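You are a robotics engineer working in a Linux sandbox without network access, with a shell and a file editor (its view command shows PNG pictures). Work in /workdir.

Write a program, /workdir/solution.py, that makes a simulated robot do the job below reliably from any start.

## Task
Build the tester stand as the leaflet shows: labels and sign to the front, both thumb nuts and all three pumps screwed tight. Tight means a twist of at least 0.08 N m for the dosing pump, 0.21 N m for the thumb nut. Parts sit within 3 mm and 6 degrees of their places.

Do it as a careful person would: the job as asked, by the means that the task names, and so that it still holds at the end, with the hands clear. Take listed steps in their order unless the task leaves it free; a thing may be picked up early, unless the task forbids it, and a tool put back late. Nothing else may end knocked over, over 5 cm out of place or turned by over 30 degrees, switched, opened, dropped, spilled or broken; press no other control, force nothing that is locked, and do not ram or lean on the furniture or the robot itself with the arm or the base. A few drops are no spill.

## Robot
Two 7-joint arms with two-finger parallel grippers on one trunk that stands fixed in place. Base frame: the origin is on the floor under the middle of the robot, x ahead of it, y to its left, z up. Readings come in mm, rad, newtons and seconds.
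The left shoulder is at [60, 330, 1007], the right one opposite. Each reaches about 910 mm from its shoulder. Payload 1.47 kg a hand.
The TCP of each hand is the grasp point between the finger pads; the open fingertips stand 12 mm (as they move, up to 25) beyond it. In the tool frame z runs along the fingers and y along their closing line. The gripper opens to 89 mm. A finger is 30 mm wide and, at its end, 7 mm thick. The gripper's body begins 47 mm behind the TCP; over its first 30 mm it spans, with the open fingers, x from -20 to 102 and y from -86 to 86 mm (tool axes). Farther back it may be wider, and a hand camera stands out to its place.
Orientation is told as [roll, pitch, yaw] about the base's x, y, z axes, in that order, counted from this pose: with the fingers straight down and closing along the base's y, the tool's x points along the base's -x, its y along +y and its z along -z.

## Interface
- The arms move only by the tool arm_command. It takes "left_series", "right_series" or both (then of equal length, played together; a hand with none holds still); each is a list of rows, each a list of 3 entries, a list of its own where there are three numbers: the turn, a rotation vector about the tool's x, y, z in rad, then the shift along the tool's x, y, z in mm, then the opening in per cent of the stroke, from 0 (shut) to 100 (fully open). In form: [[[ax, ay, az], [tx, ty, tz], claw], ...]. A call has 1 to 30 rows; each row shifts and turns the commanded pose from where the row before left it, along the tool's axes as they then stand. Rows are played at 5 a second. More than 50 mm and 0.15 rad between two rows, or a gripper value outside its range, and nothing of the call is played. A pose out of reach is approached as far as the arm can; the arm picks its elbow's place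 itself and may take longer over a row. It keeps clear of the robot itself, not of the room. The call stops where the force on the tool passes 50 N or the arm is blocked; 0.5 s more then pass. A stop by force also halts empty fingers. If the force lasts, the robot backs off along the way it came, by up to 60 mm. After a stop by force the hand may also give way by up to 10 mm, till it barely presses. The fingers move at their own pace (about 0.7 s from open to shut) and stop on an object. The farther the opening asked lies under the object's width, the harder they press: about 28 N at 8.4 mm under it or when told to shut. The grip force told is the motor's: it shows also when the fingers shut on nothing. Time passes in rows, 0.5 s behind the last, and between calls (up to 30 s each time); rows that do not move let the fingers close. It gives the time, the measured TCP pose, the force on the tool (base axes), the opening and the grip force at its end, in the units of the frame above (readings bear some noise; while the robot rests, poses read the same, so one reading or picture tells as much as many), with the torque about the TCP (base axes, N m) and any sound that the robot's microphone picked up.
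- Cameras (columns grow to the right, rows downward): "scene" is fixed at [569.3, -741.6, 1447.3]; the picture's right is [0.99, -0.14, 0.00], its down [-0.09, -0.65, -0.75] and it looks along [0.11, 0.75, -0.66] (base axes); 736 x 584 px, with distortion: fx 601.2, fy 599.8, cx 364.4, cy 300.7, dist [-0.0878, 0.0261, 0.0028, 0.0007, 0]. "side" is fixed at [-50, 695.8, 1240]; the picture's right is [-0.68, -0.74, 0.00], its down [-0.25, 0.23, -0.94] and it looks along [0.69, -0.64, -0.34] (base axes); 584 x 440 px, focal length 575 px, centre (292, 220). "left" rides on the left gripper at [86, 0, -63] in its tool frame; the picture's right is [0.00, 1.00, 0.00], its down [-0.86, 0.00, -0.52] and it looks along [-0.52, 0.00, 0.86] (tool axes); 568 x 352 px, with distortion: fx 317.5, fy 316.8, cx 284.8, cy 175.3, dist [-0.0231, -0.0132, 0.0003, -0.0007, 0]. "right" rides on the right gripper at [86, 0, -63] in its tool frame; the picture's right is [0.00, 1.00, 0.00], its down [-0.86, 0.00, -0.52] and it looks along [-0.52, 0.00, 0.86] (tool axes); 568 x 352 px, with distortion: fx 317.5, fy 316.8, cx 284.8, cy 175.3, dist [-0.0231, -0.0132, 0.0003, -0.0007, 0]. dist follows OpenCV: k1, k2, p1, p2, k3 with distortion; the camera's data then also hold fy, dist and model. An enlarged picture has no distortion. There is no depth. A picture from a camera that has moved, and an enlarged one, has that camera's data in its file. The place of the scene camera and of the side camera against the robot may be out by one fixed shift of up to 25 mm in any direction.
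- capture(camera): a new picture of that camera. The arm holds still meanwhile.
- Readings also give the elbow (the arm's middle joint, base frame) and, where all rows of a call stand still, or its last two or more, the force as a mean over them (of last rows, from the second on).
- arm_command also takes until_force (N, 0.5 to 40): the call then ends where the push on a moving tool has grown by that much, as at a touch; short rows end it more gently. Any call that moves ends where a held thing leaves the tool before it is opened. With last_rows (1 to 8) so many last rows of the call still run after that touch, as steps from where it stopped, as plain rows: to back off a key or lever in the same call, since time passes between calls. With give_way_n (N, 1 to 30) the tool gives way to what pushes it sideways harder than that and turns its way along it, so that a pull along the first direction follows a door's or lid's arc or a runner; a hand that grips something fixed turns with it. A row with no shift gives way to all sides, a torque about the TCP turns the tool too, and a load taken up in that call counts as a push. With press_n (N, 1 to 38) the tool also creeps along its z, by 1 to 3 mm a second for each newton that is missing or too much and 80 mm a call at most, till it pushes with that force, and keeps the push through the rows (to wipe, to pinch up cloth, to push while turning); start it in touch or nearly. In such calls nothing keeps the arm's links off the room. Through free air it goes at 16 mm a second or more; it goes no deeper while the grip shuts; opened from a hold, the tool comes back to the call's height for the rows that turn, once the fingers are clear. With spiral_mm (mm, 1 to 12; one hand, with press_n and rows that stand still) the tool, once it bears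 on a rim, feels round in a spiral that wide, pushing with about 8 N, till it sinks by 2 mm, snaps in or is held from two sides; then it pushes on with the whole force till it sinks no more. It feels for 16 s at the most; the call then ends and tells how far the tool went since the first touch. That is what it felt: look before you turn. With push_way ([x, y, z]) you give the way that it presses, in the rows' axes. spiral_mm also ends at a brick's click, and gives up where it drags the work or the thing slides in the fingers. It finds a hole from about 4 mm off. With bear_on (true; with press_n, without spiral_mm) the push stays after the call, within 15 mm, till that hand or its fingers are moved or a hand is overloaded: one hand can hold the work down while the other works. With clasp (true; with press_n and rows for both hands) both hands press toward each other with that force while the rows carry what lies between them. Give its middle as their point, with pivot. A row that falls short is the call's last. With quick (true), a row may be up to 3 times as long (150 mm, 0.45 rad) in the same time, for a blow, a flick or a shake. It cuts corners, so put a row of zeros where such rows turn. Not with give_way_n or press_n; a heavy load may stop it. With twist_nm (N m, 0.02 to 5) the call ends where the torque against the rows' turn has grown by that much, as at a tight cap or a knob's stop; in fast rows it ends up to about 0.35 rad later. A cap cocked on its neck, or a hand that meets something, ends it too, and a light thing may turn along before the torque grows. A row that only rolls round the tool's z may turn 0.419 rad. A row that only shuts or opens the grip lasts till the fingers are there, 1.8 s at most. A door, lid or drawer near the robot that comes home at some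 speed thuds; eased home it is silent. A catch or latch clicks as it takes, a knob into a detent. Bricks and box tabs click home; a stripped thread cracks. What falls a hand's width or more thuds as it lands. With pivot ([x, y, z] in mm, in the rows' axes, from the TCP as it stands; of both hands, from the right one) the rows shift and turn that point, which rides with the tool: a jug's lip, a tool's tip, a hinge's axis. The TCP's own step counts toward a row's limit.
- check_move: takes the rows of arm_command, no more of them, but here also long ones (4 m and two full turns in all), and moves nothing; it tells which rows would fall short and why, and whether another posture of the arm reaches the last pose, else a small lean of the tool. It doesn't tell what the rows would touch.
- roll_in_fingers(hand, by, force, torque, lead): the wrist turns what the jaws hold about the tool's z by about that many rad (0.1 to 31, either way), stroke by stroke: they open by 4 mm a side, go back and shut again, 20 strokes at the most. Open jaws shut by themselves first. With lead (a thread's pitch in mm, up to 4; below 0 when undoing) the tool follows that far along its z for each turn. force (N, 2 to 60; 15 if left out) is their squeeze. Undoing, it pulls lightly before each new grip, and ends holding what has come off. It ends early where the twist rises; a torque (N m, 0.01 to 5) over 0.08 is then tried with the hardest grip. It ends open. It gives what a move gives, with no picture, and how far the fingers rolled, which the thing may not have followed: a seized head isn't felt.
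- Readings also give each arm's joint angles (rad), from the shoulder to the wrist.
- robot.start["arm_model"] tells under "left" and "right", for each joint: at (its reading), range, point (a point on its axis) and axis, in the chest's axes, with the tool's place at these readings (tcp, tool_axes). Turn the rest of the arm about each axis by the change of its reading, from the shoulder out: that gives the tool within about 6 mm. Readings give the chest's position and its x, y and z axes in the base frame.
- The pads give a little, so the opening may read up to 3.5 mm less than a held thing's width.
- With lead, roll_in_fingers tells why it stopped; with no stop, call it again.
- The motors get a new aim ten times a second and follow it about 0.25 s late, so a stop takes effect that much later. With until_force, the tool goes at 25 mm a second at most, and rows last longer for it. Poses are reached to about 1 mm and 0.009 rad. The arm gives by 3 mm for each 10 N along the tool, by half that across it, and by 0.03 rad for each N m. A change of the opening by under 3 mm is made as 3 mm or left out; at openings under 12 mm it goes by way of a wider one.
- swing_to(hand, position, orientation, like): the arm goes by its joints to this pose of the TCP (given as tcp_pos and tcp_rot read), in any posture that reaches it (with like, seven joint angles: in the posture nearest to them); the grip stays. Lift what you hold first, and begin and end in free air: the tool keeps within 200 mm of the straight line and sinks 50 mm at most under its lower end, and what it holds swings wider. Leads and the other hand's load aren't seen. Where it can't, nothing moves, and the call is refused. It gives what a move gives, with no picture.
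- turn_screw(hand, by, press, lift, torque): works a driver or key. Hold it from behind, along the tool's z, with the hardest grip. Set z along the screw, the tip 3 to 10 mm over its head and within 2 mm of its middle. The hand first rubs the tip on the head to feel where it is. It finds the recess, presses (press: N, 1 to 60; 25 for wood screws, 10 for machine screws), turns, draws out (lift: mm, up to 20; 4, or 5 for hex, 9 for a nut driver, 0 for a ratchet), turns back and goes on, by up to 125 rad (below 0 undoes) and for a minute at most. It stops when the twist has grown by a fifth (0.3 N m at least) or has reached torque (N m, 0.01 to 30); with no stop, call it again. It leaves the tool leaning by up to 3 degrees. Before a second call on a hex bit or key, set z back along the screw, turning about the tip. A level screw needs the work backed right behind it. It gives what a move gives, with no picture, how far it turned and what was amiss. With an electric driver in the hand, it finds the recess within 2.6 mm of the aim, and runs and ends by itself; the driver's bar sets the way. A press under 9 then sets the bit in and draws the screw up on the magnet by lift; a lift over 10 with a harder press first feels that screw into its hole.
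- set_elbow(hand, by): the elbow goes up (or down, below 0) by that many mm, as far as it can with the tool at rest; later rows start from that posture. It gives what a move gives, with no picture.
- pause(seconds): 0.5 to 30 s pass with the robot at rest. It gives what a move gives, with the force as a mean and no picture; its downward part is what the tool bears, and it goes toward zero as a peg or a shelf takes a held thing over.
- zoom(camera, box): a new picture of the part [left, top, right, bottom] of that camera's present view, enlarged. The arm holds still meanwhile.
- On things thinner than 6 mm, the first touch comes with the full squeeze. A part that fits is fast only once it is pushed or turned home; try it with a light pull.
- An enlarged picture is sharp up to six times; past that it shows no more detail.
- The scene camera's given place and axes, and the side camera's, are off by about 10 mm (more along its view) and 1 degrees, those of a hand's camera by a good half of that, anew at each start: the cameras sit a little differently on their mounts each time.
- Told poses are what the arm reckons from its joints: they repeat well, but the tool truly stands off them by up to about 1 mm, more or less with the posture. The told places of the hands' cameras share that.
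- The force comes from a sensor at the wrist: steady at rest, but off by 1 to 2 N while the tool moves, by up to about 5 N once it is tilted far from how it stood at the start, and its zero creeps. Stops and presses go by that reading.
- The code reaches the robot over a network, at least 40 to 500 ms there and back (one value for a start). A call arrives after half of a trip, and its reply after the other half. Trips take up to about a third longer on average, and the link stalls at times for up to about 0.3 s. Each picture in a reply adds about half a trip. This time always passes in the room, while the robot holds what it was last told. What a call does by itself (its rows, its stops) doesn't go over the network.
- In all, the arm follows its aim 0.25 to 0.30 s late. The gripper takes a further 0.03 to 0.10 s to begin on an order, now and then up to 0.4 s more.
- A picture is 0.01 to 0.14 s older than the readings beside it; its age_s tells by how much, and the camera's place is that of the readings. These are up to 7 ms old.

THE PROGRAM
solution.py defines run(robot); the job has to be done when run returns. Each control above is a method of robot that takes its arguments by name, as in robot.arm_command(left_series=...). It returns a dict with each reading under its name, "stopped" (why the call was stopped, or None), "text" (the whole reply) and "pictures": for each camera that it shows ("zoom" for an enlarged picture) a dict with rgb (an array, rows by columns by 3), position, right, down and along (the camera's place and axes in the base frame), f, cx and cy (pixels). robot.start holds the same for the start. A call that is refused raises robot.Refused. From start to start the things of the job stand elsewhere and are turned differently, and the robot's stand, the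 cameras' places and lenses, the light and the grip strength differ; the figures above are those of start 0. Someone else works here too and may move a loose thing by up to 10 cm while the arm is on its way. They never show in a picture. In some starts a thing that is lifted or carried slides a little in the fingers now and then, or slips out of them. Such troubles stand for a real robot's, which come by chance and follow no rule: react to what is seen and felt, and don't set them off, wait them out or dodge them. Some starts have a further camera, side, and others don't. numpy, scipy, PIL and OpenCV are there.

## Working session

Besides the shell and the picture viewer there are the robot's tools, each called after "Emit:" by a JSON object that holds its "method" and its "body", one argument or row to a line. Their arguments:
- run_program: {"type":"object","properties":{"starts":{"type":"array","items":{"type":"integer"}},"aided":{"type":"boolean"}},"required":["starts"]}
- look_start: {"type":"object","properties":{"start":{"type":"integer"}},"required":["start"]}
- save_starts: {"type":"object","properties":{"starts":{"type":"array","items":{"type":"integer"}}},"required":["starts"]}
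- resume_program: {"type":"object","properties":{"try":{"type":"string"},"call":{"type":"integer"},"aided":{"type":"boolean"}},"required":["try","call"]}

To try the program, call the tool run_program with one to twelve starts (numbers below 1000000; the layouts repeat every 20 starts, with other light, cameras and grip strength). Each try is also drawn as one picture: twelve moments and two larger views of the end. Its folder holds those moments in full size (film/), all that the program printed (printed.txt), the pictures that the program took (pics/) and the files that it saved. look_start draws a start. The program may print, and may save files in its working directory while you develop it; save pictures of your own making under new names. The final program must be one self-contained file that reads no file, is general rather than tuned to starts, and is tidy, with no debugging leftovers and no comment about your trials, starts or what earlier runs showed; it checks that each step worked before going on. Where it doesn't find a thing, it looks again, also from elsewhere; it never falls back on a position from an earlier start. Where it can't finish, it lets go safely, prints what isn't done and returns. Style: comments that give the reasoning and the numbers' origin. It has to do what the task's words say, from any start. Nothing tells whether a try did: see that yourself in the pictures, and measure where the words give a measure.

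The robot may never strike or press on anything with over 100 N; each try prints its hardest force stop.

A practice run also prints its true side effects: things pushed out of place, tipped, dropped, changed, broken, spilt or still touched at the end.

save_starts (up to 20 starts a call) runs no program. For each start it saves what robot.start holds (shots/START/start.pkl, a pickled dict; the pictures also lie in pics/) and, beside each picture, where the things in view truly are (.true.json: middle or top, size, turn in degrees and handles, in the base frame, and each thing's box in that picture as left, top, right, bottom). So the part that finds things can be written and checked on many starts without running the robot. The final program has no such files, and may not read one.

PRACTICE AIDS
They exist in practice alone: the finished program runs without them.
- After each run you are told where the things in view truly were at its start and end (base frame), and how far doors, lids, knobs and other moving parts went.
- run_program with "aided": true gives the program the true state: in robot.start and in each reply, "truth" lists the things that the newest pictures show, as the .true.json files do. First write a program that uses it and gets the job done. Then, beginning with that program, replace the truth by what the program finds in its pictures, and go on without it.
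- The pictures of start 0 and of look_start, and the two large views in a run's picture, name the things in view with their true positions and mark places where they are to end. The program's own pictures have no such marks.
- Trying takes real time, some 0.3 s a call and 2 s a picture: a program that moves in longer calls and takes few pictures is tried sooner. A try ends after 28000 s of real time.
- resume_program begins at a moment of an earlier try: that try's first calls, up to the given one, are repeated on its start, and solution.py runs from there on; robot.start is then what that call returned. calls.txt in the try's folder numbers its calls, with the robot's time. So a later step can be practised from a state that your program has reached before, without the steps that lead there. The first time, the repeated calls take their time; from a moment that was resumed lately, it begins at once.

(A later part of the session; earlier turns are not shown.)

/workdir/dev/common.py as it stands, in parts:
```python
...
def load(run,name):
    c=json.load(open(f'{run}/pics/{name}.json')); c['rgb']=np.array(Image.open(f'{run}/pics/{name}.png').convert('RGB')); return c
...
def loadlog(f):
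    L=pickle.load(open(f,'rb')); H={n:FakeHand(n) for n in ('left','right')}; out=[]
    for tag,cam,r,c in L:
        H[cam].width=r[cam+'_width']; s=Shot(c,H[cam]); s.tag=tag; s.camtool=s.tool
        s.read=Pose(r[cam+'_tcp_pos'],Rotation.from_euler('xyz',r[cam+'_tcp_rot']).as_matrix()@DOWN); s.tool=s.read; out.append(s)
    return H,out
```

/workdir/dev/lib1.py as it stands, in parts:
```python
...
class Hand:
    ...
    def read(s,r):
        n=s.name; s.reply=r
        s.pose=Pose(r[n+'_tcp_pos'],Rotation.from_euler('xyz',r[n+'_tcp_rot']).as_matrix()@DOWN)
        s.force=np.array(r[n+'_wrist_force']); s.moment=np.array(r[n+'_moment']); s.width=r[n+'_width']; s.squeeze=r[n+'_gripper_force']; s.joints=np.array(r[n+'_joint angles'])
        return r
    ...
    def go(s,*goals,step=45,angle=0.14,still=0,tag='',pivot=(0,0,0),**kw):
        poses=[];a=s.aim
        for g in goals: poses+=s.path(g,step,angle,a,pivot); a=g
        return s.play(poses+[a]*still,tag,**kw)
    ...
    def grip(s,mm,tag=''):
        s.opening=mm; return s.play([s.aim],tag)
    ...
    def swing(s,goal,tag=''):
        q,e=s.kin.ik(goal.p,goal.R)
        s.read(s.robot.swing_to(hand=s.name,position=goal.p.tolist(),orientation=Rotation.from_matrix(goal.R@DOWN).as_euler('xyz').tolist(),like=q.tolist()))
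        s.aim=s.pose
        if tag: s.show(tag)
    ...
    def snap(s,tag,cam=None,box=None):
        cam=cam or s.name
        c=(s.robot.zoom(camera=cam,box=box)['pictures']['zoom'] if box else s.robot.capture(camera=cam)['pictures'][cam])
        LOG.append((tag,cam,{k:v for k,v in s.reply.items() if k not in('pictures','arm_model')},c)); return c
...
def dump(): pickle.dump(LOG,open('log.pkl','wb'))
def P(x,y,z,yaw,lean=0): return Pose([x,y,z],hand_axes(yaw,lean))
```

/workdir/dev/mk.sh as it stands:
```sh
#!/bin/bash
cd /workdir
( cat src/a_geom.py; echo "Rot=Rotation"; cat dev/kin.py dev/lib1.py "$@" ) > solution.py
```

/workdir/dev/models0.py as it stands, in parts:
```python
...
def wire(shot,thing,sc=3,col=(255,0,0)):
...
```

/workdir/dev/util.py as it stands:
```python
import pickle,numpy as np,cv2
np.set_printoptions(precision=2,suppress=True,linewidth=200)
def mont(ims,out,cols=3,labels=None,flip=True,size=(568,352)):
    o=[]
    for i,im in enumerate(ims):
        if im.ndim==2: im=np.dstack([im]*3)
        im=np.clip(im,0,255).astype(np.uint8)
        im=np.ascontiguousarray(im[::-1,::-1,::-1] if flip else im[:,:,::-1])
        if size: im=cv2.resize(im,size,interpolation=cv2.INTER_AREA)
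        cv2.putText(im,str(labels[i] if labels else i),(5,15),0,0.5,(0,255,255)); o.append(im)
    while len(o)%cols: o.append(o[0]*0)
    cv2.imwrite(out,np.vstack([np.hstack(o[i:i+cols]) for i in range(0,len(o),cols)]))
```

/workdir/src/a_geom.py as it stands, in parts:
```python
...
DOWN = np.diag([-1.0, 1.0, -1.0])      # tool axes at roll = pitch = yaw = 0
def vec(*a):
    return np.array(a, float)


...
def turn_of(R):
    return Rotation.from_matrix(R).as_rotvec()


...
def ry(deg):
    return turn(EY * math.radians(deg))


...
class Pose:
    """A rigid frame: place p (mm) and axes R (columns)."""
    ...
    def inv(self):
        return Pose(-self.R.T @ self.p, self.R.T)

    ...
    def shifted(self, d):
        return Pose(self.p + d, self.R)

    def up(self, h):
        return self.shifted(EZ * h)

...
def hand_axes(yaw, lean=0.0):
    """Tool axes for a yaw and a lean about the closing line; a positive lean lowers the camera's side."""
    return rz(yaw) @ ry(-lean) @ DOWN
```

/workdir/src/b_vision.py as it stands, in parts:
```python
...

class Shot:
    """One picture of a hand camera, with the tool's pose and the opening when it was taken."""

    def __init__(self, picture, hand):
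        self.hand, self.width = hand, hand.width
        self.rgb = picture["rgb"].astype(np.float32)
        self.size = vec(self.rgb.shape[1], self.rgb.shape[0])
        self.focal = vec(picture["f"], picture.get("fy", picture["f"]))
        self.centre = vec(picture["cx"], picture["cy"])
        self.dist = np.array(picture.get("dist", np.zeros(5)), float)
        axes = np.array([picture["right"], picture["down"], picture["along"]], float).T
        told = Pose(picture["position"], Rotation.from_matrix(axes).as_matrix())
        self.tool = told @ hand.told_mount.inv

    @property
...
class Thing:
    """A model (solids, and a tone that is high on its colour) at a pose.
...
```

View /workdir/pics/a.png

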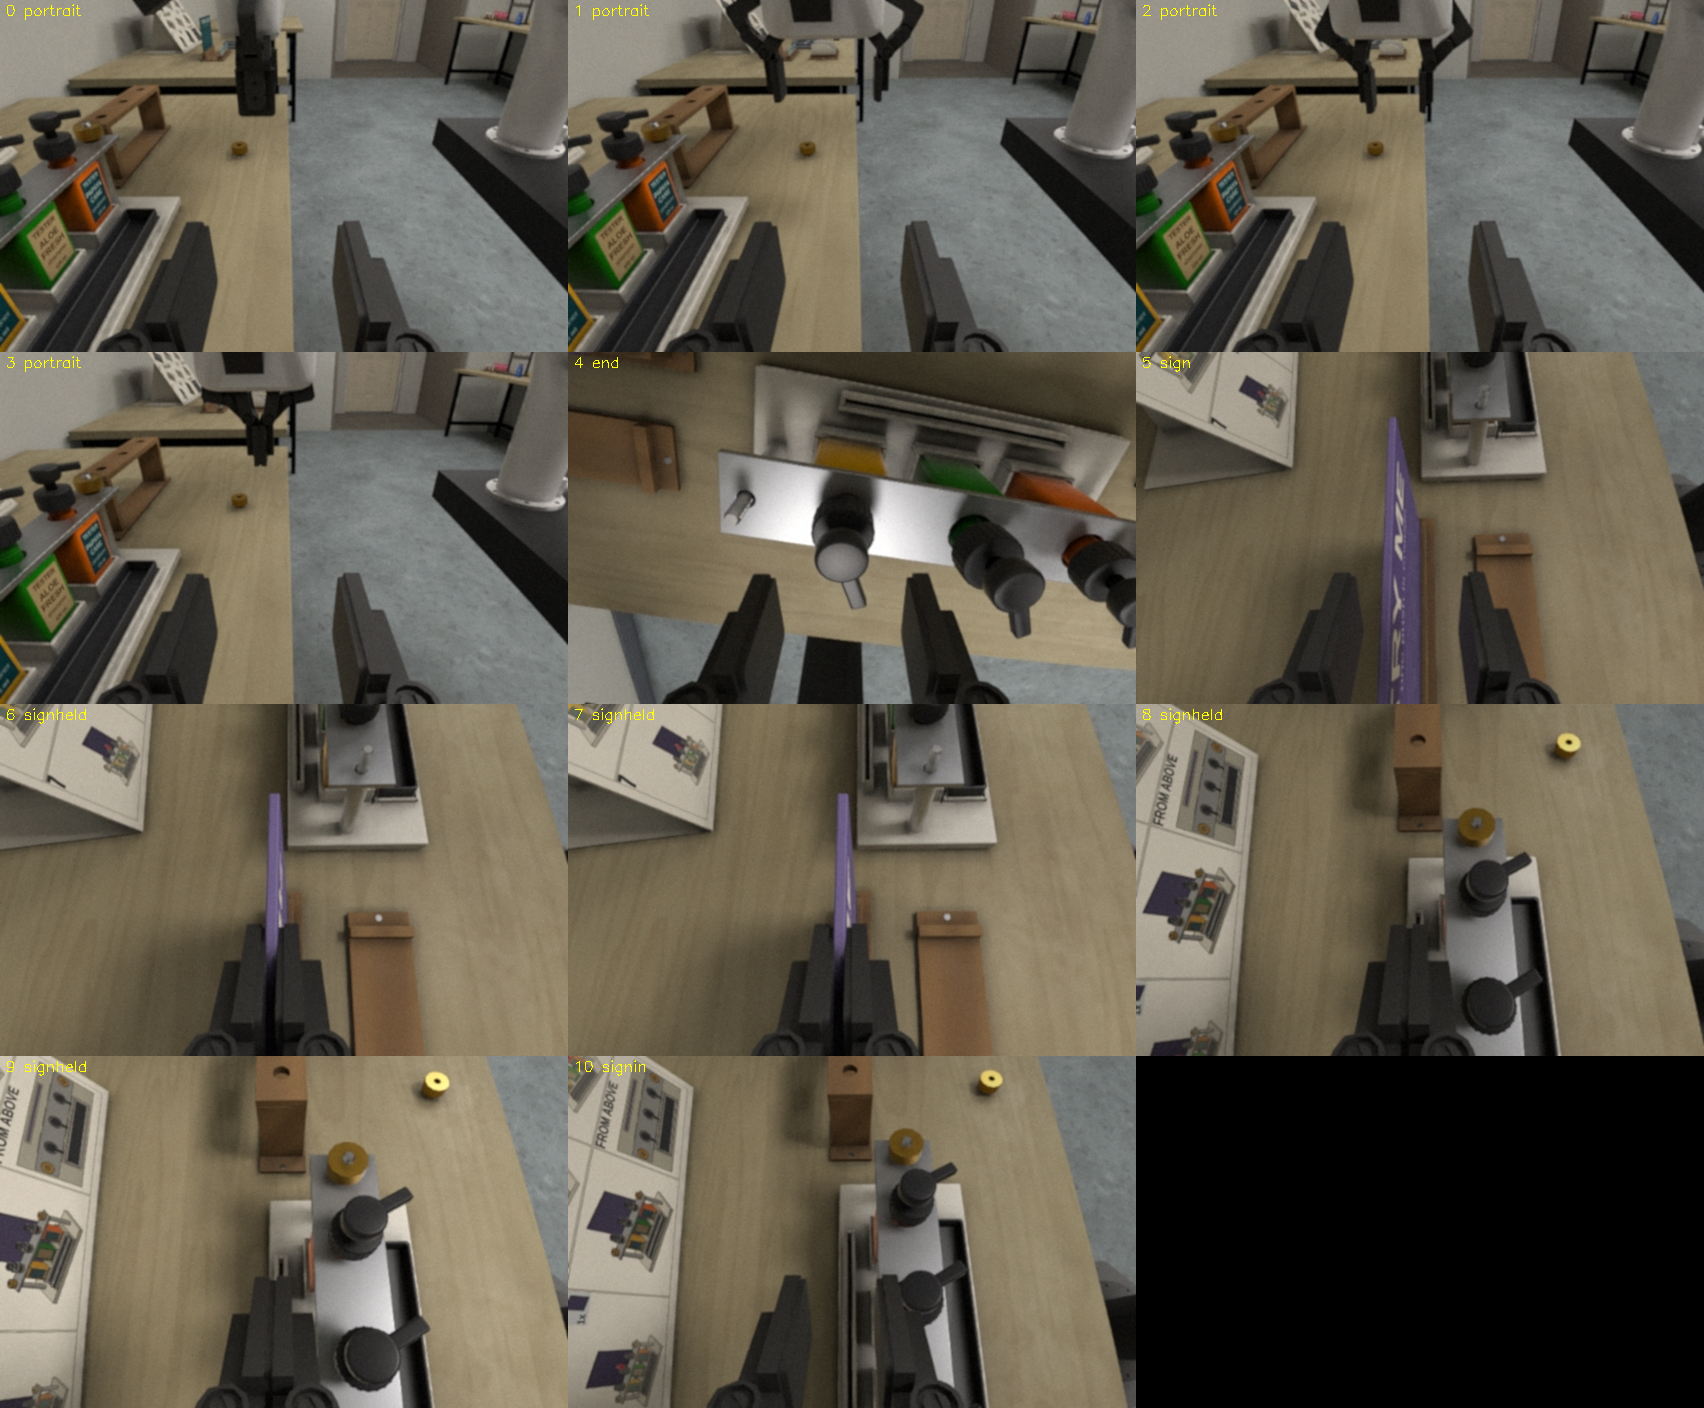

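```bash
cd /workdir && cat > /tmp/a.py <<'E'
exec(open('dev/util.py').read())
import json
from PIL import Image
ims=[];
for k in range(20):
    s=pickle.load(open(f'shots/{k}/start.pkl','rb')); c=s['pictures']['scene']
    d=np.array([985,-100,925.])-c['position']; u=c['cx']+c['f']*(d@c['right'])/(d@c['along']); v=c['cy']+c['f']*(d@c['down'])/(d@c['along'])
    ims.append(cv2.resize(cv2.getRectSubPix(np.ascontiguousarray(c['rgb']),(130,130),(float(min(u,670)),float(v))),(390,390),interpolation=cv2.INTER_CUBIC))
    print(k,s['chest position'],np.round(s['chest axes'][0],4),s['left_tcp_pos'],s['left_tcp_rot'],s['right_tcp_pos'],s['right_tcp_rot'],np.round(c['position']))
mont(ims,'pics/a.png',5,flip=False,size=(330,330))
L=pickle.load(open('runs/011_start0/log.pkl','rb'))
mont([L[i][3]['rgb'] for i in (0,3)],'pics/b.png',2,flip=False,size=(736,584))
print(s['arm_model']['left'])
E
python /tmp/a.py
```

```text
0 [-0.2, 0.0, 1007.0] [ 1. -0.  0.] [388.7, 558.7, 1092.5] [0.0, 0.002, 0.0] [385.9, -255.0, 1078.7] [-0.002, -0.002, 0.0] [ 569. -742. 1447.]
1 [0.1, -0.0, 1007.2] [ 1. -0.  0.] [383.6, 78.5, 1090.4] [0.0, 0.0, 0.0] [407.1, -219.8, 1033.5] [0.0, -0.001, -0.002] [ 167.  625. 1418.]
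2 [-0.2, 0.1, 1007.1] [ 1. -0.  0.] [381.7, 85.9, 1062.3] [0.0, 0.002, -0.002] [412.0, -210.8, 1048.8] [0.0, -0.002, -0.002] [ 412.  626. 1557.]
3 [-0.0, 0.2, 1006.9] [ 1. -0.  0.] [454.4, 87.8, 1028.7] [0.0, 0.0, 0.0] [393.2, -243.4, 1098.6] [0.002, 0.0, -0.002] [ 481. -465. 1659.]
4 [0.0, -0.2, 1006.9] [ 1. -0.  0.] [381.3, 89.7, 1104.0] [0.0, 0.0, 0.0] [416.0, -201.7, 1036.4] [0.0, 0.0, 0.0] [ 505. -657. 1502.]
5 [0.1, 0.1, 1007.0] [ 1. -0.  0.] [380.5, 92.3, 1060.6] [0.0, 0.0, -0.005] [401.4, -230.6, 1055.6] [0.0, -0.002, -0.002] [ 506. -595. 1593.]
6 [-0.0, -0.0, 1006.8] [ 1. -0.  0.] [449.7, 108.5, 1037.8] [-0.002, 0.0, 0.0] [432.5, -238.6, 1086.0] [0.002, 0.002, -0.002] [ 532. -636. 1558.]
7 [0.1, 0.0, 1007.1] [ 1. -0.  0.] [443.5, 133.5, 1055.7] [0.0, 0.0, 0.0] [409.6, -215.3, 1033.8] [0.002, 0.0, -0.002] [ 444. -624. 1550.]
8 [0.0, 0.0, 1007.0] [ 1. -0.  0.] [380.0, 94.8, 1089.1] [0.0, 0.0, -0.002] [378.4, -266.3, 1089.2] [-0.001, 0.0, 0.0] [ 347. -504. 1596.]
9 [-0.1, 0.0, 1006.9] [ 1. -0.  0.] [446.0, 123.6, 1014.8] [0.0, 0.0, -0.002] [304.4, -647.2, 1116.1] [0.0, 0.0, 0.0] [  980. -1210.  1742.]
10 [0.1, -0.0, 1007.0] [ 1. -0.  0.] [384.2, 75.4, 1080.7] [0.0, 0.0, 0.0] [384.2, -257.0, 1091.5] [-0.002, -0.002, 0.0] [ 382.  636. 1566.]
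11 [-0.1, 0.0, 1006.9] [ 1. -0.  0.] [379.7, 96.0, 1120.9] [0.002, 0.0, 0.0] [397.1, -237.2, 1052.0] [-0.002, 0.0, -0.002] [ 473.  630. 1570.]
12 [0.1, -0.1, 1006.8] [ 1. -0.  0.] [450.5, 105.9, 1022.2] [0.0, 0.0, -0.002] [381.5, -262.0, 1067.8] [0.0, -0.001, -0.002] [  375. -1043.  1534.]
13 [0.1, 0.0, 1006.9] [ 1. -0.  0.] [383.0, 81.6, 1077.5] [0.0, 0.0, 0.0] [446.5, -331.6, 1015.1] [0.0, 0.0, -0.002] [ 375.  684. 1524.]
14 [0.1, -0.1, 1007.0] [ 1. -0.  0.] [384.5, 74.2, 1055.5] [0.0, 0.0, -0.001] [308.8, -643.6, 1021.5] [0.002, 0.0, 0.0] [  640. -1276.  1690.]
15 [-0.1, 0.0, 1006.8] [ 1. -0.  0.] [435.2, 157.5, 1059.8] [0.0, 0.0, 0.0] [414.7, -206.6, 1080.7] [0.0, -0.002, -0.002] [ 345.  706. 1466.]
16 [0.1, 0.1, 1007.0] [ 1. -0.  0.] [444.4, 129.0, 1030.9] [0.0, 0.0, -0.002] [434.1, -336.4, 1049.1] [-0.002, 0.0, 0.0] [  537. -1044.  1563.]
17 [0.0, -0.0, 1007.0] [1. 0. 0.] [373.5, 116.8, 1114.4] [0.0, 0.0, 0.0] [350.6, -174.5, 1097.1] [0.0, 0.0, 0.0] [ 463. -673. 1465.]
18 [-0.0, 0.0, 1007.0] [ 1. -0.  0.] [454.9, 88.0, 1013.6] [0.0, -0.002, -0.002] [375.2, -270.4, 1080.3] [0.0, 0.002, -0.002] [ 401. -468. 1669.]
19 [0.1, -0.1, 1007.0] [1. 0. 0.] [387.6, 54.7, 1093.7] [0.0, 0.0, 0.0] [485.8, -346.4, 1039.9] [0.0, 0.0, 0.0] [ 441.  598. 1604.]
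{'at': [0.59655, -0.17, 0.09163, 1.86052, 0.01501, 1.44985, -2.45638], 'range': [[-3.05433, 3.05433], [-2.02458, 2.05949], [-3.05433, 3.05433], [-0.05236, 3.15905], [-3.05433, 3.05433], [-1.65806, 3.10669], [-3.05433, 3.05433]], 'point': [[60.0, 330.0, 0.0], [60.0, 330.0, 0.0], [19.0, 357.8, 288.8], [58.9, 324.9, 297.6], [328.7, 103.0, 333.4], [328.7, 103.0, 333.4], [387.6, 54.9, 236.5]], 'axis': [[0.0, 0.0, -1.0], [0.5618, 0.8273, 0.0], [0.1399, -0.095, -0.9856], [0.634, 0.7732, 0.0155], [-0.7688, 0.6281, 0.1201], [0.6327, 0.7744, 0.0005], [-0.0008, 0.0, 1.0]], 'slides': [False, False, False, False, False, False, False], 'tcp': [387.7, 54.9, 86.7], 'tool_axes': [[-1.0, -0.0002, -0.0008], [-0.0002, 1.0, 0.0], [0.0008, 0.0, -1.0]]}
```

View /workdir/pics/a.png

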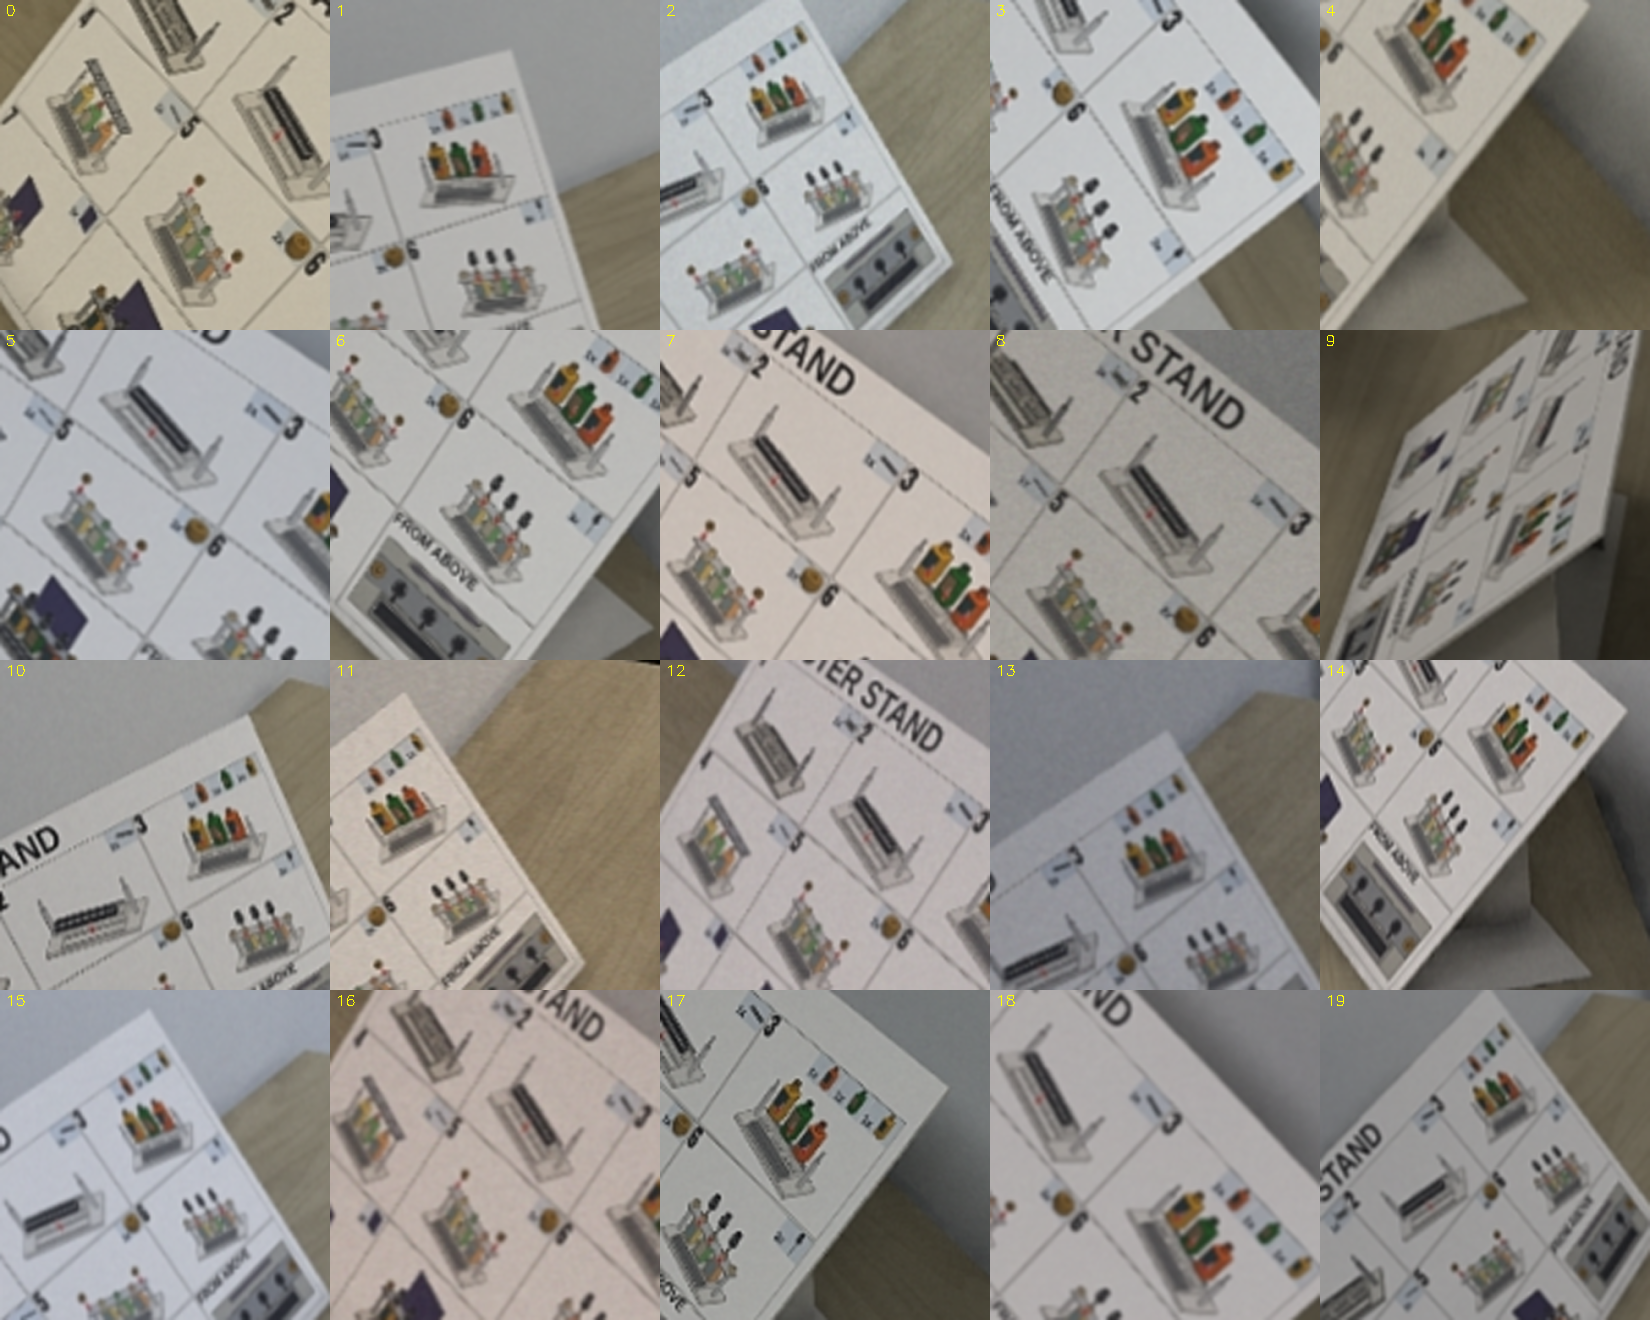

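View /workdir/pics/b.png

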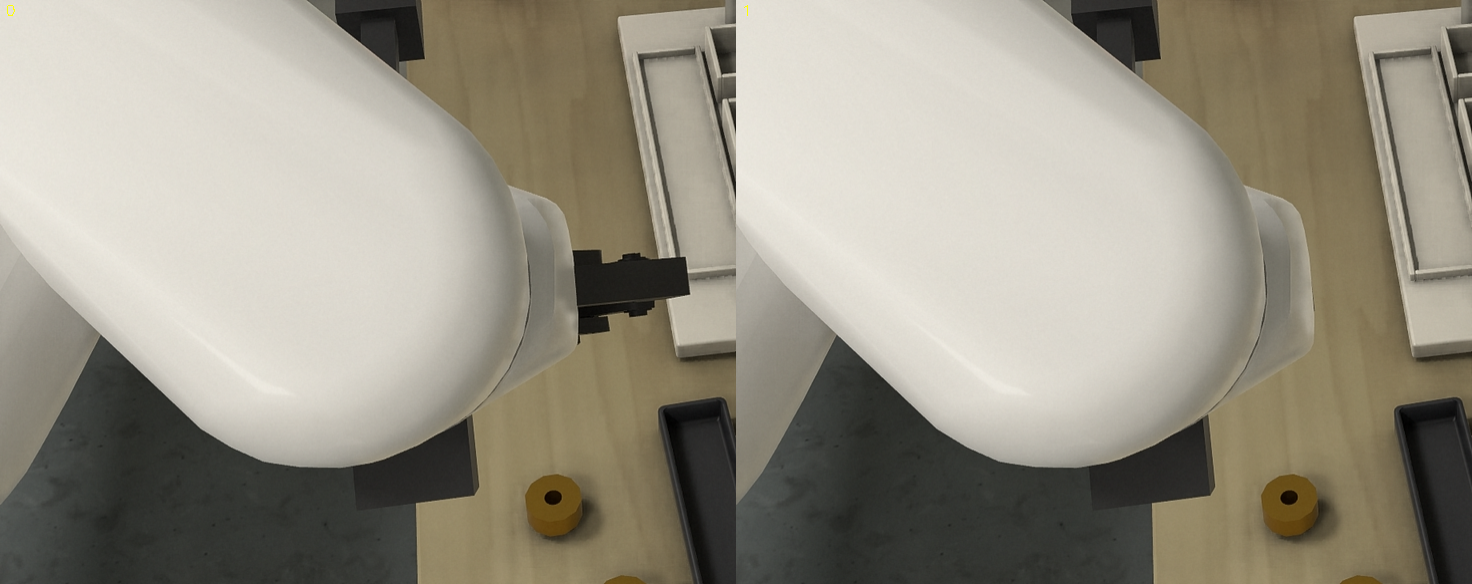

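```bash
cd /workdir && cat > /tmp/a.py <<'E'
exec(open('src/a_geom.py').read())
def stretch(pose):
    sh=vec(60,330,1007); z=pose.R[:,2]; d=pose.p-247*z-sh
    return math.hypot(d@z,np.linalg.norm(d-(d@z)*z)-76)
for lean in (50,55,60,65,70):
  for dz in (None,):
    l=math.radians(lean); zt=190+2.5-(47*math.cos(l)-20*math.sin(l))
    best=[]
    for y in range(-75,0,5):
        G=Pose([0,y,zt],hand_axes(90,-lean))
        def S(T,t,h): return stretch(T.up(h)@Pose(R=ry(-t))@G)
        A=Pose([770,290,746]);B=Pose([757,0,754])
        s=[S(A,0,0),S(A,0.3,15),S(A,1,30),S(B,1.5,22),S(B,1,10),S(B,0.5,0),S(B,0,0)]
        best.append((max(s),y,np.round(s)))
    best.sort(key=lambda a:a[0])
    print(lean,round(zt,1),[(b[1],b[2].tolist()) for b in best[:2]])
E
python /tmp/a.py
cat > /tmp/b.py <<'E'
exec(open('dev/common.py').read()); exec(open('dev/models0.py').read())
M=pickle.load(open('dev/mounts1.pkl','rb'))
H,S=loadlog('runs/009_start1/log.pkl')
for i,h in enumerate(H.values()): h.mount=Pose(M[0][i],M[1][i])
print([(i,s.tag) for i,s in enumerate(S)])
ps=[s for s in S if s.tag=='parts']
rest=Thing('r',[Box((-20,20),(-122,122),(-16,-12)),Box((-20,20),(-108,-100),(-12,0)),Box((-20,20),(100,108),(-12,0))],dark,Pose([685,330,756]))
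hold=Thing('r',[Box((-12,12),(-90,90),(-6,24))],dark,Pose([770,290,746]))
rack=Thing('r',[Box((-20,20),(-100,100),(-92,0))],dark,Pose([755,-300,832]))
mont([wire(ps[i],[rest,hold,rack],2) for i in (1,2,3,5,6,7)],'pics/a.png',2,size=(900,558))
E
python /tmp/b.py
```

```text
50 177.6 [(-35, [649.0, 649.0, 647.0, 643.0, 644.0, 645.0, 648.0]), (-40, [648.0, 648.0, 646.0, 644.0, 645.0, 647.0, 649.0])]
55 181.9 [(-50, [647.0, 647.0, 645.0, 642.0, 643.0, 645.0, 648.0]), (-45, [648.0, 648.0, 646.0, 641.0, 642.0, 644.0, 646.0])]
60 186.3 [(-60, [646.0, 646.0, 644.0, 641.0, 642.0, 644.0, 646.0]), (-55, [647.0, 647.0, 644.0, 639.0, 641.0, 643.0, 645.0])]
65 190.8 [(-70, [645.0, 644.0, 642.0, 640.0, 642.0, 643.0, 646.0]), (-65, [646.0, 645.0, 643.0, 639.0, 640.0, 642.0, 645.0])]
70 195.2 [(-75, [645.0, 644.0, 642.0, 639.0, 640.0, 642.0, 645.0]), (-70, [646.0, 645.0, 643.0, 637.0, 639.0, 641.0, 643.0])]
[(0, 'base'), (1, 'base'), (2, 'base'), (3, 'basez'), (4, 'basez'), (5, 'basez'), (6, 'base'), (7, 'base'), (8, 'base'), (9, 'parts'), (10, 'partsz'), (11, 'parts'), (12, 'partsz'), (13, 'parts'), (14, 'partsz'), (15, 'parts'), (16, 'partsz'), (17, 'finger'), (18, 'finger'), (19, 'finger'), (20, 'base'), (21, 'base'), (22, 'base'), (23, 'basez'), (24, 'basez'), (25, 'basez'), (26, 'base'), (27, 'base'), (28, 'base'), (29, 'parts'), (30, 'partsz'), (31, 'parts'), (32, 'partsz'), (33, 'parts'), (34, 'partsz'), (35, 'parts'), (36, 'partsz'), (37, 'finger'), (38, 'finger'), (39, 'finger')]
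```

View /workdir/pics/a.png

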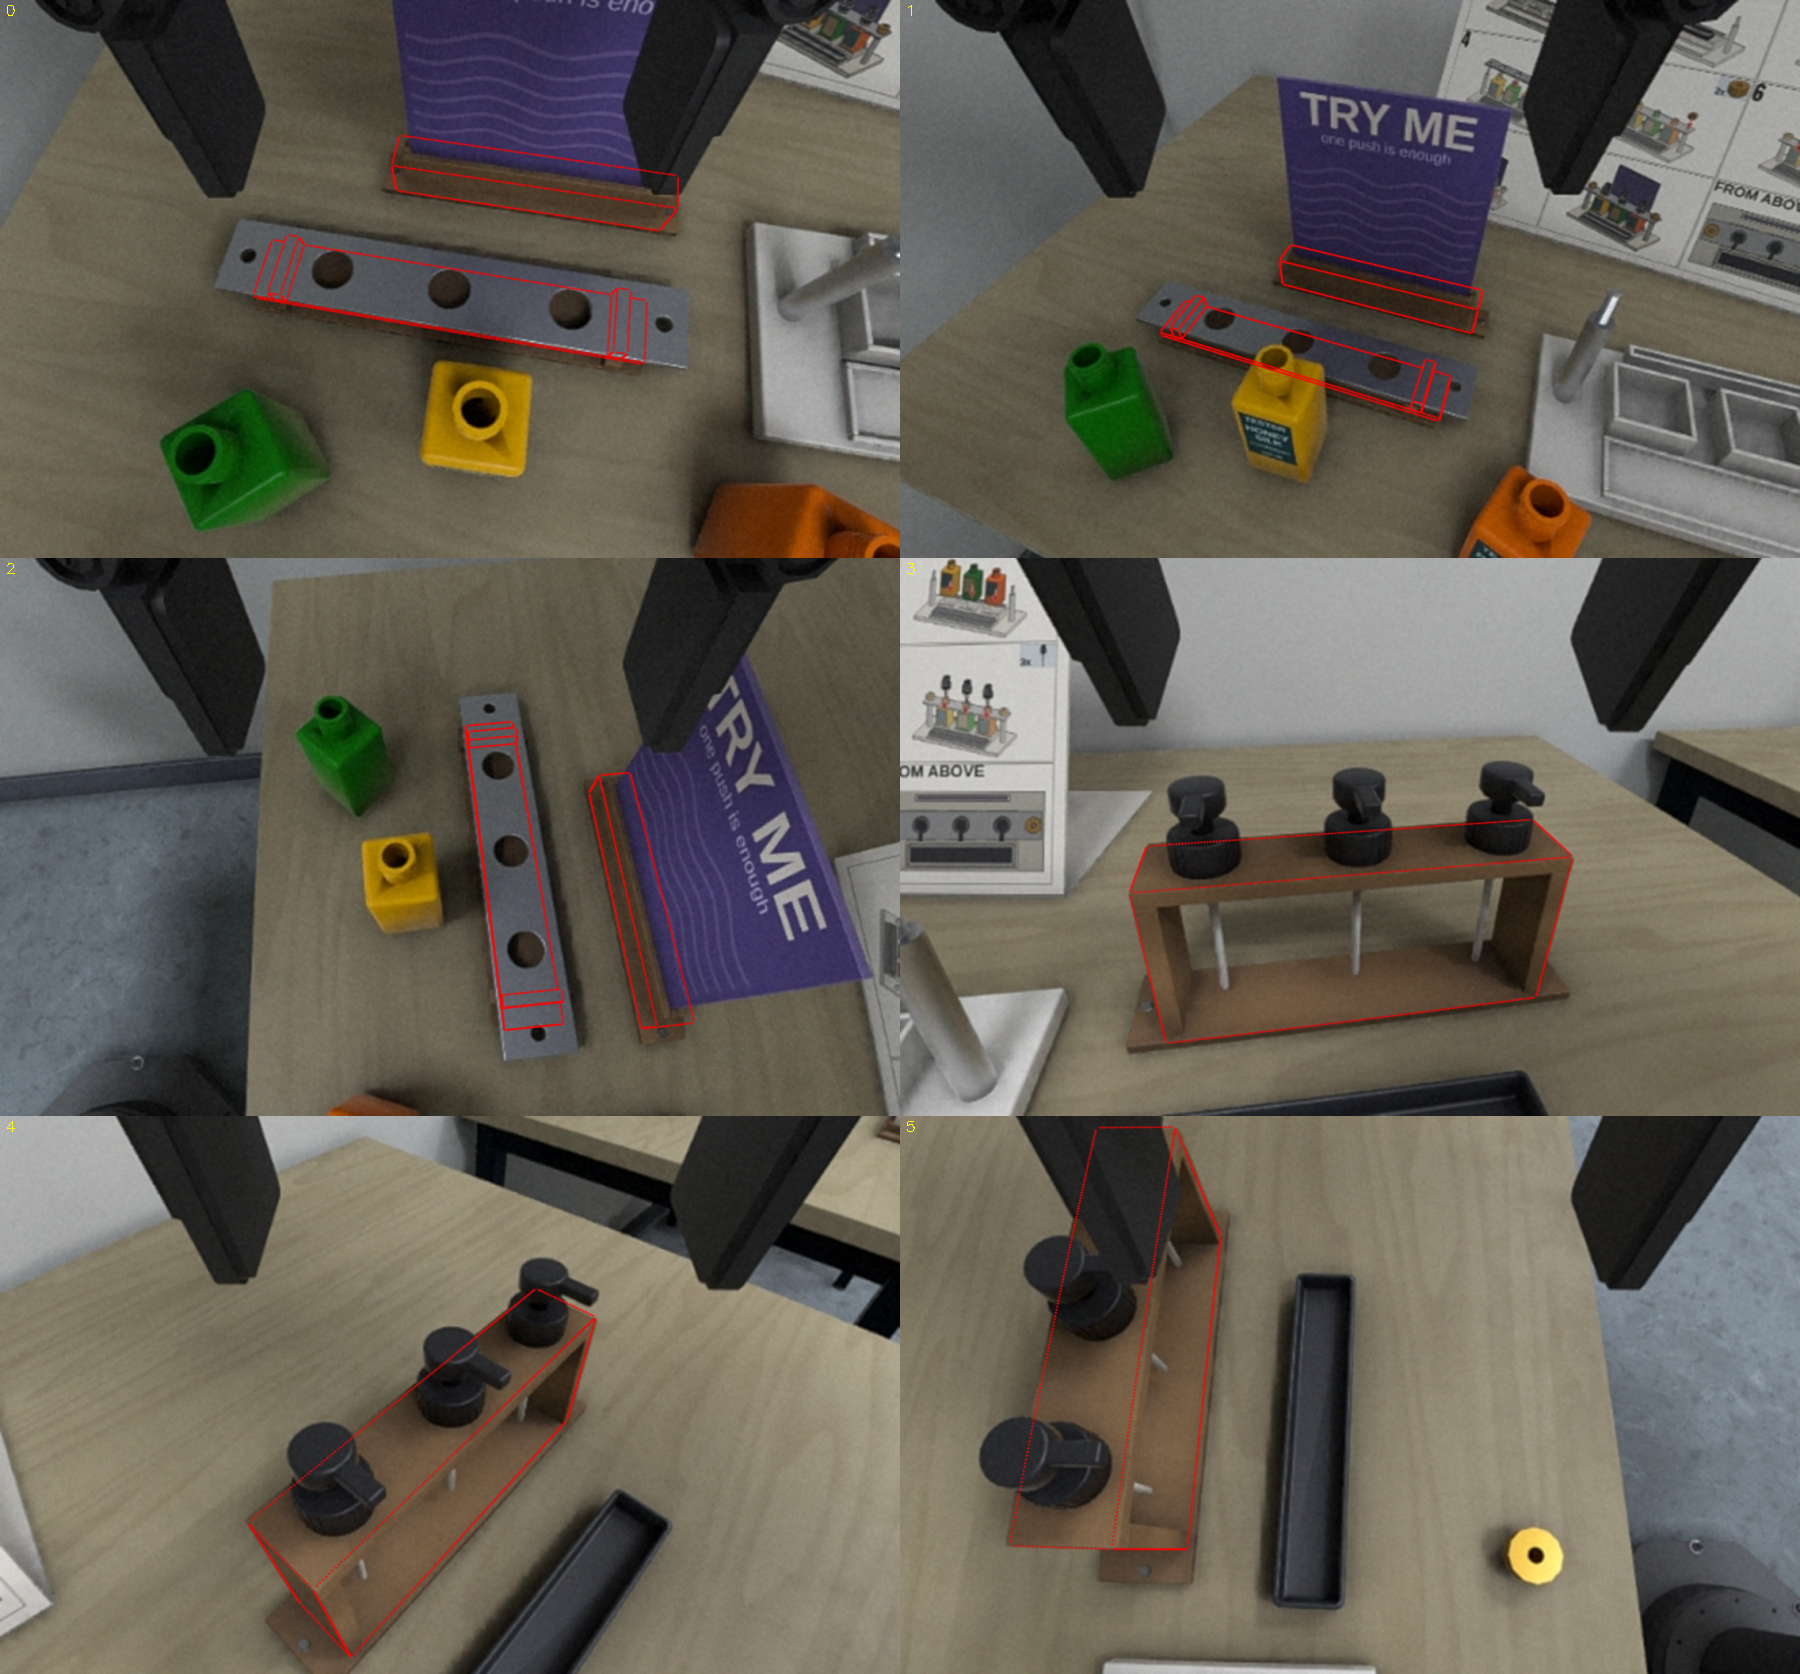

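```bash
cd /workdir && cat > dev/e15.py <<'E'
def run(robot):
    L,R=Hand(robot,'left'),Hand(robot,'right')
    L.swing(P(520,330,1020,150),'swingL'); R.swing(P(450,-380,1020,-150),'swingR')
    T=Pose([770,290,746]); G=Pose([0,-57,187.5],hand_axes(90,-60)); 
    def S(t,h=0): return T.up(h)@Pose(R=ry(-t))@G
    L.opening=30; pre=S(2,45); L.go(pre.shifted([-100,0,0]),pre,still=1,tag='above'); L.snap('sign'); L.go(S(0.5,15)); L.go(S(0.2),still=3,tag='at sign'); L.snap('sign'); L.grip(0,'gripped'); L.snap('signheld')
    for h,t in ((5,0.3),(12,0.4),(20,0.8),(30,1.5),(40,3)):
        L.go(S(t,h),step=5,still=2,tag='lift');
    L.snap('signheld')
    T=Pose([757,0,754])
    L.go(L.aim.shifted([-13,0,0]),S(3,32),step=30,tag='over'); L.go(S(1.2,20),still=3,tag='hover'); L.snap('signheld')
    L.go(S(0.8,10),S(0.2,-3),step=2,until_force=4,tag='down'); L.rest('rest'); L.snap('signheld')
    L.grip(24,'open'); L.go(S(1,20),S(2,45),tag='off'); L.snap('signin')
    L.go(L.aim.shifted([-100,0,0]))
    dump()
E
dev/mk.sh dev/e15.py
```

```text
(no output)
```

Emit:
{"method": "run_program", "body": {
  "starts": [0]
}}

```text
start 0: the program ran to its end; ended at 36 s after 25 calls; force stops 0; side effects: none; picture: runs/019_start0/film.png
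truly, at the start (base frame, mm): tester bottle middle [586.0, 307.0, 792.0], turned -70.0 degrees; tester bottle middle [567.0, 406.0, 792.0], turned -103.0 degrees; tester bottle middle [568.0, 216.0, 792.0], turned -81.0 degrees; locking plate middle [685.0, 330.0, 758.0], turned -90.0 degrees; drip tray middle [638.0, -281.0, 749.0], turned -87.0 degrees; tester sign middle [770.0, 290.0, 841.0], turned -90.0 degrees; dosing pump middle [748.0, -230.0, 812.0], turned -90.0 degrees; dosing pump middle [748.0, -300.0, 812.0], turned -90.0 degrees; dosing pump middle [748.0, -370.0, 812.0], turned -90.0 degrees; thumb nut middle [558.0, -235.0, 748.0], turned -74.0 degrees; thumb nut middle [586.0, -297.0, 748.0], turned -90.0 degrees
truly, at the end (base frame, mm): tester bottle middle [586.0, 307.0, 792.0], turned -70.0 degrees; tester bottle middle [567.0, 406.0, 792.0], turned -103.0 degrees; tester bottle middle [568.0, 216.0, 792.0], turned -81.0 degrees; locking plate middle [685.0, 330.0, 758.0], turned -90.0 degrees; drip tray middle [638.0, -281.0, 749.0], turned -87.0 degrees; tester sign middle [752.0, 4.0, 857.0], turned -90.0 degrees; dosing pump middle [748.0, -230.0, 812.0], turned -90.0 degrees; dosing pump middle [748.0, -300.0, 812.0], turned -90.0 degrees; dosing pump middle [748.0, -370.0, 812.0], turned -90.0 degrees; thumb nut middle [558.0, -235.0, 748.0], turned -74.0 degrees; thumb nut middle [586.0, -297.0, 748.0], turned -90.0 degrees; tester stand base middle [700.0, 0.0, 801.0], turned -90.0 degrees; leaflet middle [1039.0, -78.0, 873.0], turned -84.0 degrees
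swingL       t=4.2 (520.0, 330.0, 1020.0; yaw 150.1, tilt 0.3) F[ 0.2 -0.2  0. ] M[0.03 0.02 0.  ] w=88.8 g=0.0  
swingR       t=7.1 (449.9, -380.2, 1020.2; yaw -150.1, tilt 0.2) F[-0.3  0.2  0.2] M[-0.03 -0.03  0.01] w=88.8 g=0.0  
above        t=10.9 (763.0, 232.2, 980.1; yaw 89.8, tilt 60.3) F[ 0.   1.7 -1.3] M[-0.27 -0.01 -0.05] w=30.0 g=0.1  
at sign      t=14.1 (769.8, 232.1, 941.0; yaw 90.0, tilt 59.3) F[0.2 1.7 5.5] M[ 0.4   0.01 -0.08] w=30.0 g=0.1  
gripped      t=15.6 (770.0, 232.1, 940.6; yaw 89.9, tilt 59.1) F[-0.1  2.1  5.9] M[ 0.41  0.12 -0.08] w=4.1 g=25.6  
lift         t=17.2 (769.3, 232.5, 941.1; yaw 90.0, tilt 59.3) F[0.  3.1 0.9] M[ 0.22 -0.02 -0.03] w=4.1 g=25.6  
lift         t=18.6 (769.2, 233.2, 946.0; yaw 90.1, tilt 59.5) F[ 0.1  4.1 -2.9] M[ 0.18  0.01 -0.07] w=4.1 g=25.6  
lift         t=20.1 (767.2, 232.5, 955.3; yaw 89.9, tilt 59.3) F[ 0.5  3.9 -2.7] M[ 0.14  0.01 -0.09] w=4.1 g=25.7  
lift         t=21.8 (765.2, 233.2, 965.2; yaw 90.0, tilt 59.5) F[ 0.6  4.5 -2.5] M[ 0.18  0.   -0.09] w=4.1 g=26.0  
lift         t=23.4 (760.4, 232.3, 974.9; yaw 89.9, tilt 60.4) F[ 0.   1.8 -2.3] M[-0.35 -0.01 -0.05] w=4.1 g=25.9  
over         t=27.4 (747.7, -57.1, 975.3; yaw 89.9, tilt 60.4) F[ 0.2  1.5 -2.3] M[-0.33 -0.01 -0.06] w=4.1 g=26.1  
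hover        t=28.9 (753.0, -57.9, 963.9; yaw 90.0, tilt 60.3) F[ 0.   2.1 -0.9] M[-0.27  0.   -0.03] w=4.1 g=26.1  
down         t=30.5 (753.1, -57.6, 963.8; yaw 90.0, tilt 60.3) F[ 0.   2.  -0.9] M[-0.33  0.01 -0.05] w=4.1 g=25.9 stopped in row 4 (left hand): the force on the tool changed by as much 
rest         t=31.6 (753.2, -57.5, 963.8; yaw 90.0, tilt 60.3) F[ 0.   1.8 -1.5] M[-0.35  0.03 -0.06] w=4.1 g=26.5  
open         t=33.6 (753.2, -57.6, 963.8; yaw 90.0, tilt 60.3) F[ 0.4  1.9 -1.5] M[-0.3   0.01 -0.08] w=24.0 g=0.1  
off          t=34.8 (750.3, -57.6, 988.7; yaw 90.0, tilt 60.0) F[ 0.3  1.1 -1.2] M[-0.24  0.   -0.08] w=24.0 g=0.1
```

```bash
cd /workdir && python - <<'E'
import re
s=open('src/b_vision.py').read()
s=s.replace('''        axes = np.array([picture["right"], picture["down"], picture["along"]], float).T
        told = Pose(picture["position"], Rotation.from_matrix(axes).as_matrix())
        self.tool = told @ hand.told_mount.inv
''','''        self.tool = told_camera(picture) @ hand.told_mount.inv
''')
s=s.replace('''class Shot:
''','''def told_camera(picture):
    axes = np.array([picture["right"], picture["down"], picture["along"]], float).T
    return Pose(picture["position"], Rotation.from_matrix(axes).as_matrix())


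class Shot:
''')
open('src/b_vision.py','w').write(s)
E
cat > /tmp/b.py <<'E'
exec(open('dev/common.py').read()); exec(open('dev/models0.py').read())
for run in ('009_start1','009_start2','009_start3','012_start0','019_start0'):
    H,S=loadlog(f'runs/{run}/log.pkl')
    for n in H:
        d=np.array([np.r_[(s.read.inv@s.camtool).p,np.degrees(turn_of((s.read.inv@s.camtool).R))] for s in S if s.hand is H[n] and s.focal[0]<400])
        if len(d): print(run,n,d.mean(0),d.std(0))
for k in range(6):
    s=pickle.load(open(f'shots/{k}/start.pkl','rb'))
    for n in ('left','right'):
        c=s['pictures'][n]; P=Pose(s[n+'_tcp_pos'],Rotation.from_euler('xyz',s[n+'_tcp_rot']).as_matrix()@DOWN)
        m=P.inv@told_camera(c); print(k,n,m.p,np.round(m.R[:,2],4),c['f'],c['rgb'].shape, c['dist'][:2])
E
python /tmp/b.py
```

```text
009_start1 left [-0.16  0.18 -0.62  0.01 -0.    0.07] [0.24 0.32 0.14 0.03 0.02 0.05]
009_start1 right [-0.36 -0.3   0.12  0.01  0.01  0.05] [0.23 0.42 0.19 0.04 0.03 0.02]
009_start2 left [ 0.3  -0.17 -0.44  0.03 -0.02 -0.02] [0.25 0.3  0.18 0.05 0.05 0.04]
009_start2 right [ 0.06  0.52  0.45  0.01 -0.04 -0.03] [0.26 0.44 0.19 0.06 0.04 0.04]
009_start3 left [ 0.36 -0.25 -0.52  0.    0.   -0.  ] [0.29 0.42 0.19 0.03 0.04 0.04]
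009_start3 right [ 0.03  0.44  0.25  0.01 -0.02 -0.  ] [0.3  0.33 0.19 0.05 0.03 0.03]
012_start0 left [-0.51 -0.56 -0.53 -0.02 -0.07 -0.01] [0.25 0.28 0.23 0.05 0.03 0.06]
012_start0 right [-0.44  0.5   0.72  0.06  0.03 -0.04] [0.17 0.2  0.42 0.03 0.03 0.02]
019_start0 left [-0.81 -0.62 -1.09 -0.01 -0.08  0.  ] [0.48 0.18 0.3  0.04 0.05 0.03]
0 left [ 85.53   0.6  -62.63] [-0.52  0.    0.86] 317.5 (352, 568, 3) [-0.02 -0.01]
0 right [ 86.48  -0.82 -61.67] [-0.52  0.    0.86] 317.5 (352, 568, 3) [-0.02 -0.01]
1 left [ 86.3   0.5 -62.7] [-0.52 -0.    0.86] 317.5 (352, 568, 3) [-0.02 -0.01]
1 right [ 85.74  -0.47 -62.29] [-0.52 -0.    0.86] 317.5 (352, 568, 3) [-0.02 -0.01]
2 left [ 86.63  -0.37 -62.83] [-0.52  0.    0.86] 317.5 (352, 568, 3) [-0.02 -0.01]
2 right [ 85.88   0.63 -61.97] [-0.52  0.    0.86] 317.5 (352, 568, 3) [-0.02 -0.01]
3 left [ 86.8  -0.4 -63. ] [-0.52 -0.    0.86] 317.5 (352, 568, 3) [-0.02 -0.01]
3 right [ 86.2    0.75 -62.  ] [-0.52 -0.    0.86] 317.5 (352, 568, 3) [-0.02 -0.01]
4 left [ 86.4  -0.2 -62.8] [-0.52 -0.    0.86] 317.5 (352, 568, 3) [-0.02 -0.01]
4 right [ 86.3   0.7 -62.3] [-0.52 -0.    0.86] 317.5 (352, 568, 3) [-0.02 -0.01]
5 left [ 86.1   -0.63 -62.9 ] [-0.52 -0.    0.86] 317.5 (352, 568, 3) [-0.02 -0.01]
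5 right [ 86.48   0.63 -61.97] [-0.52  0.    0.86] 317.5 (352, 568, 3) [-0.02 -0.01]
```

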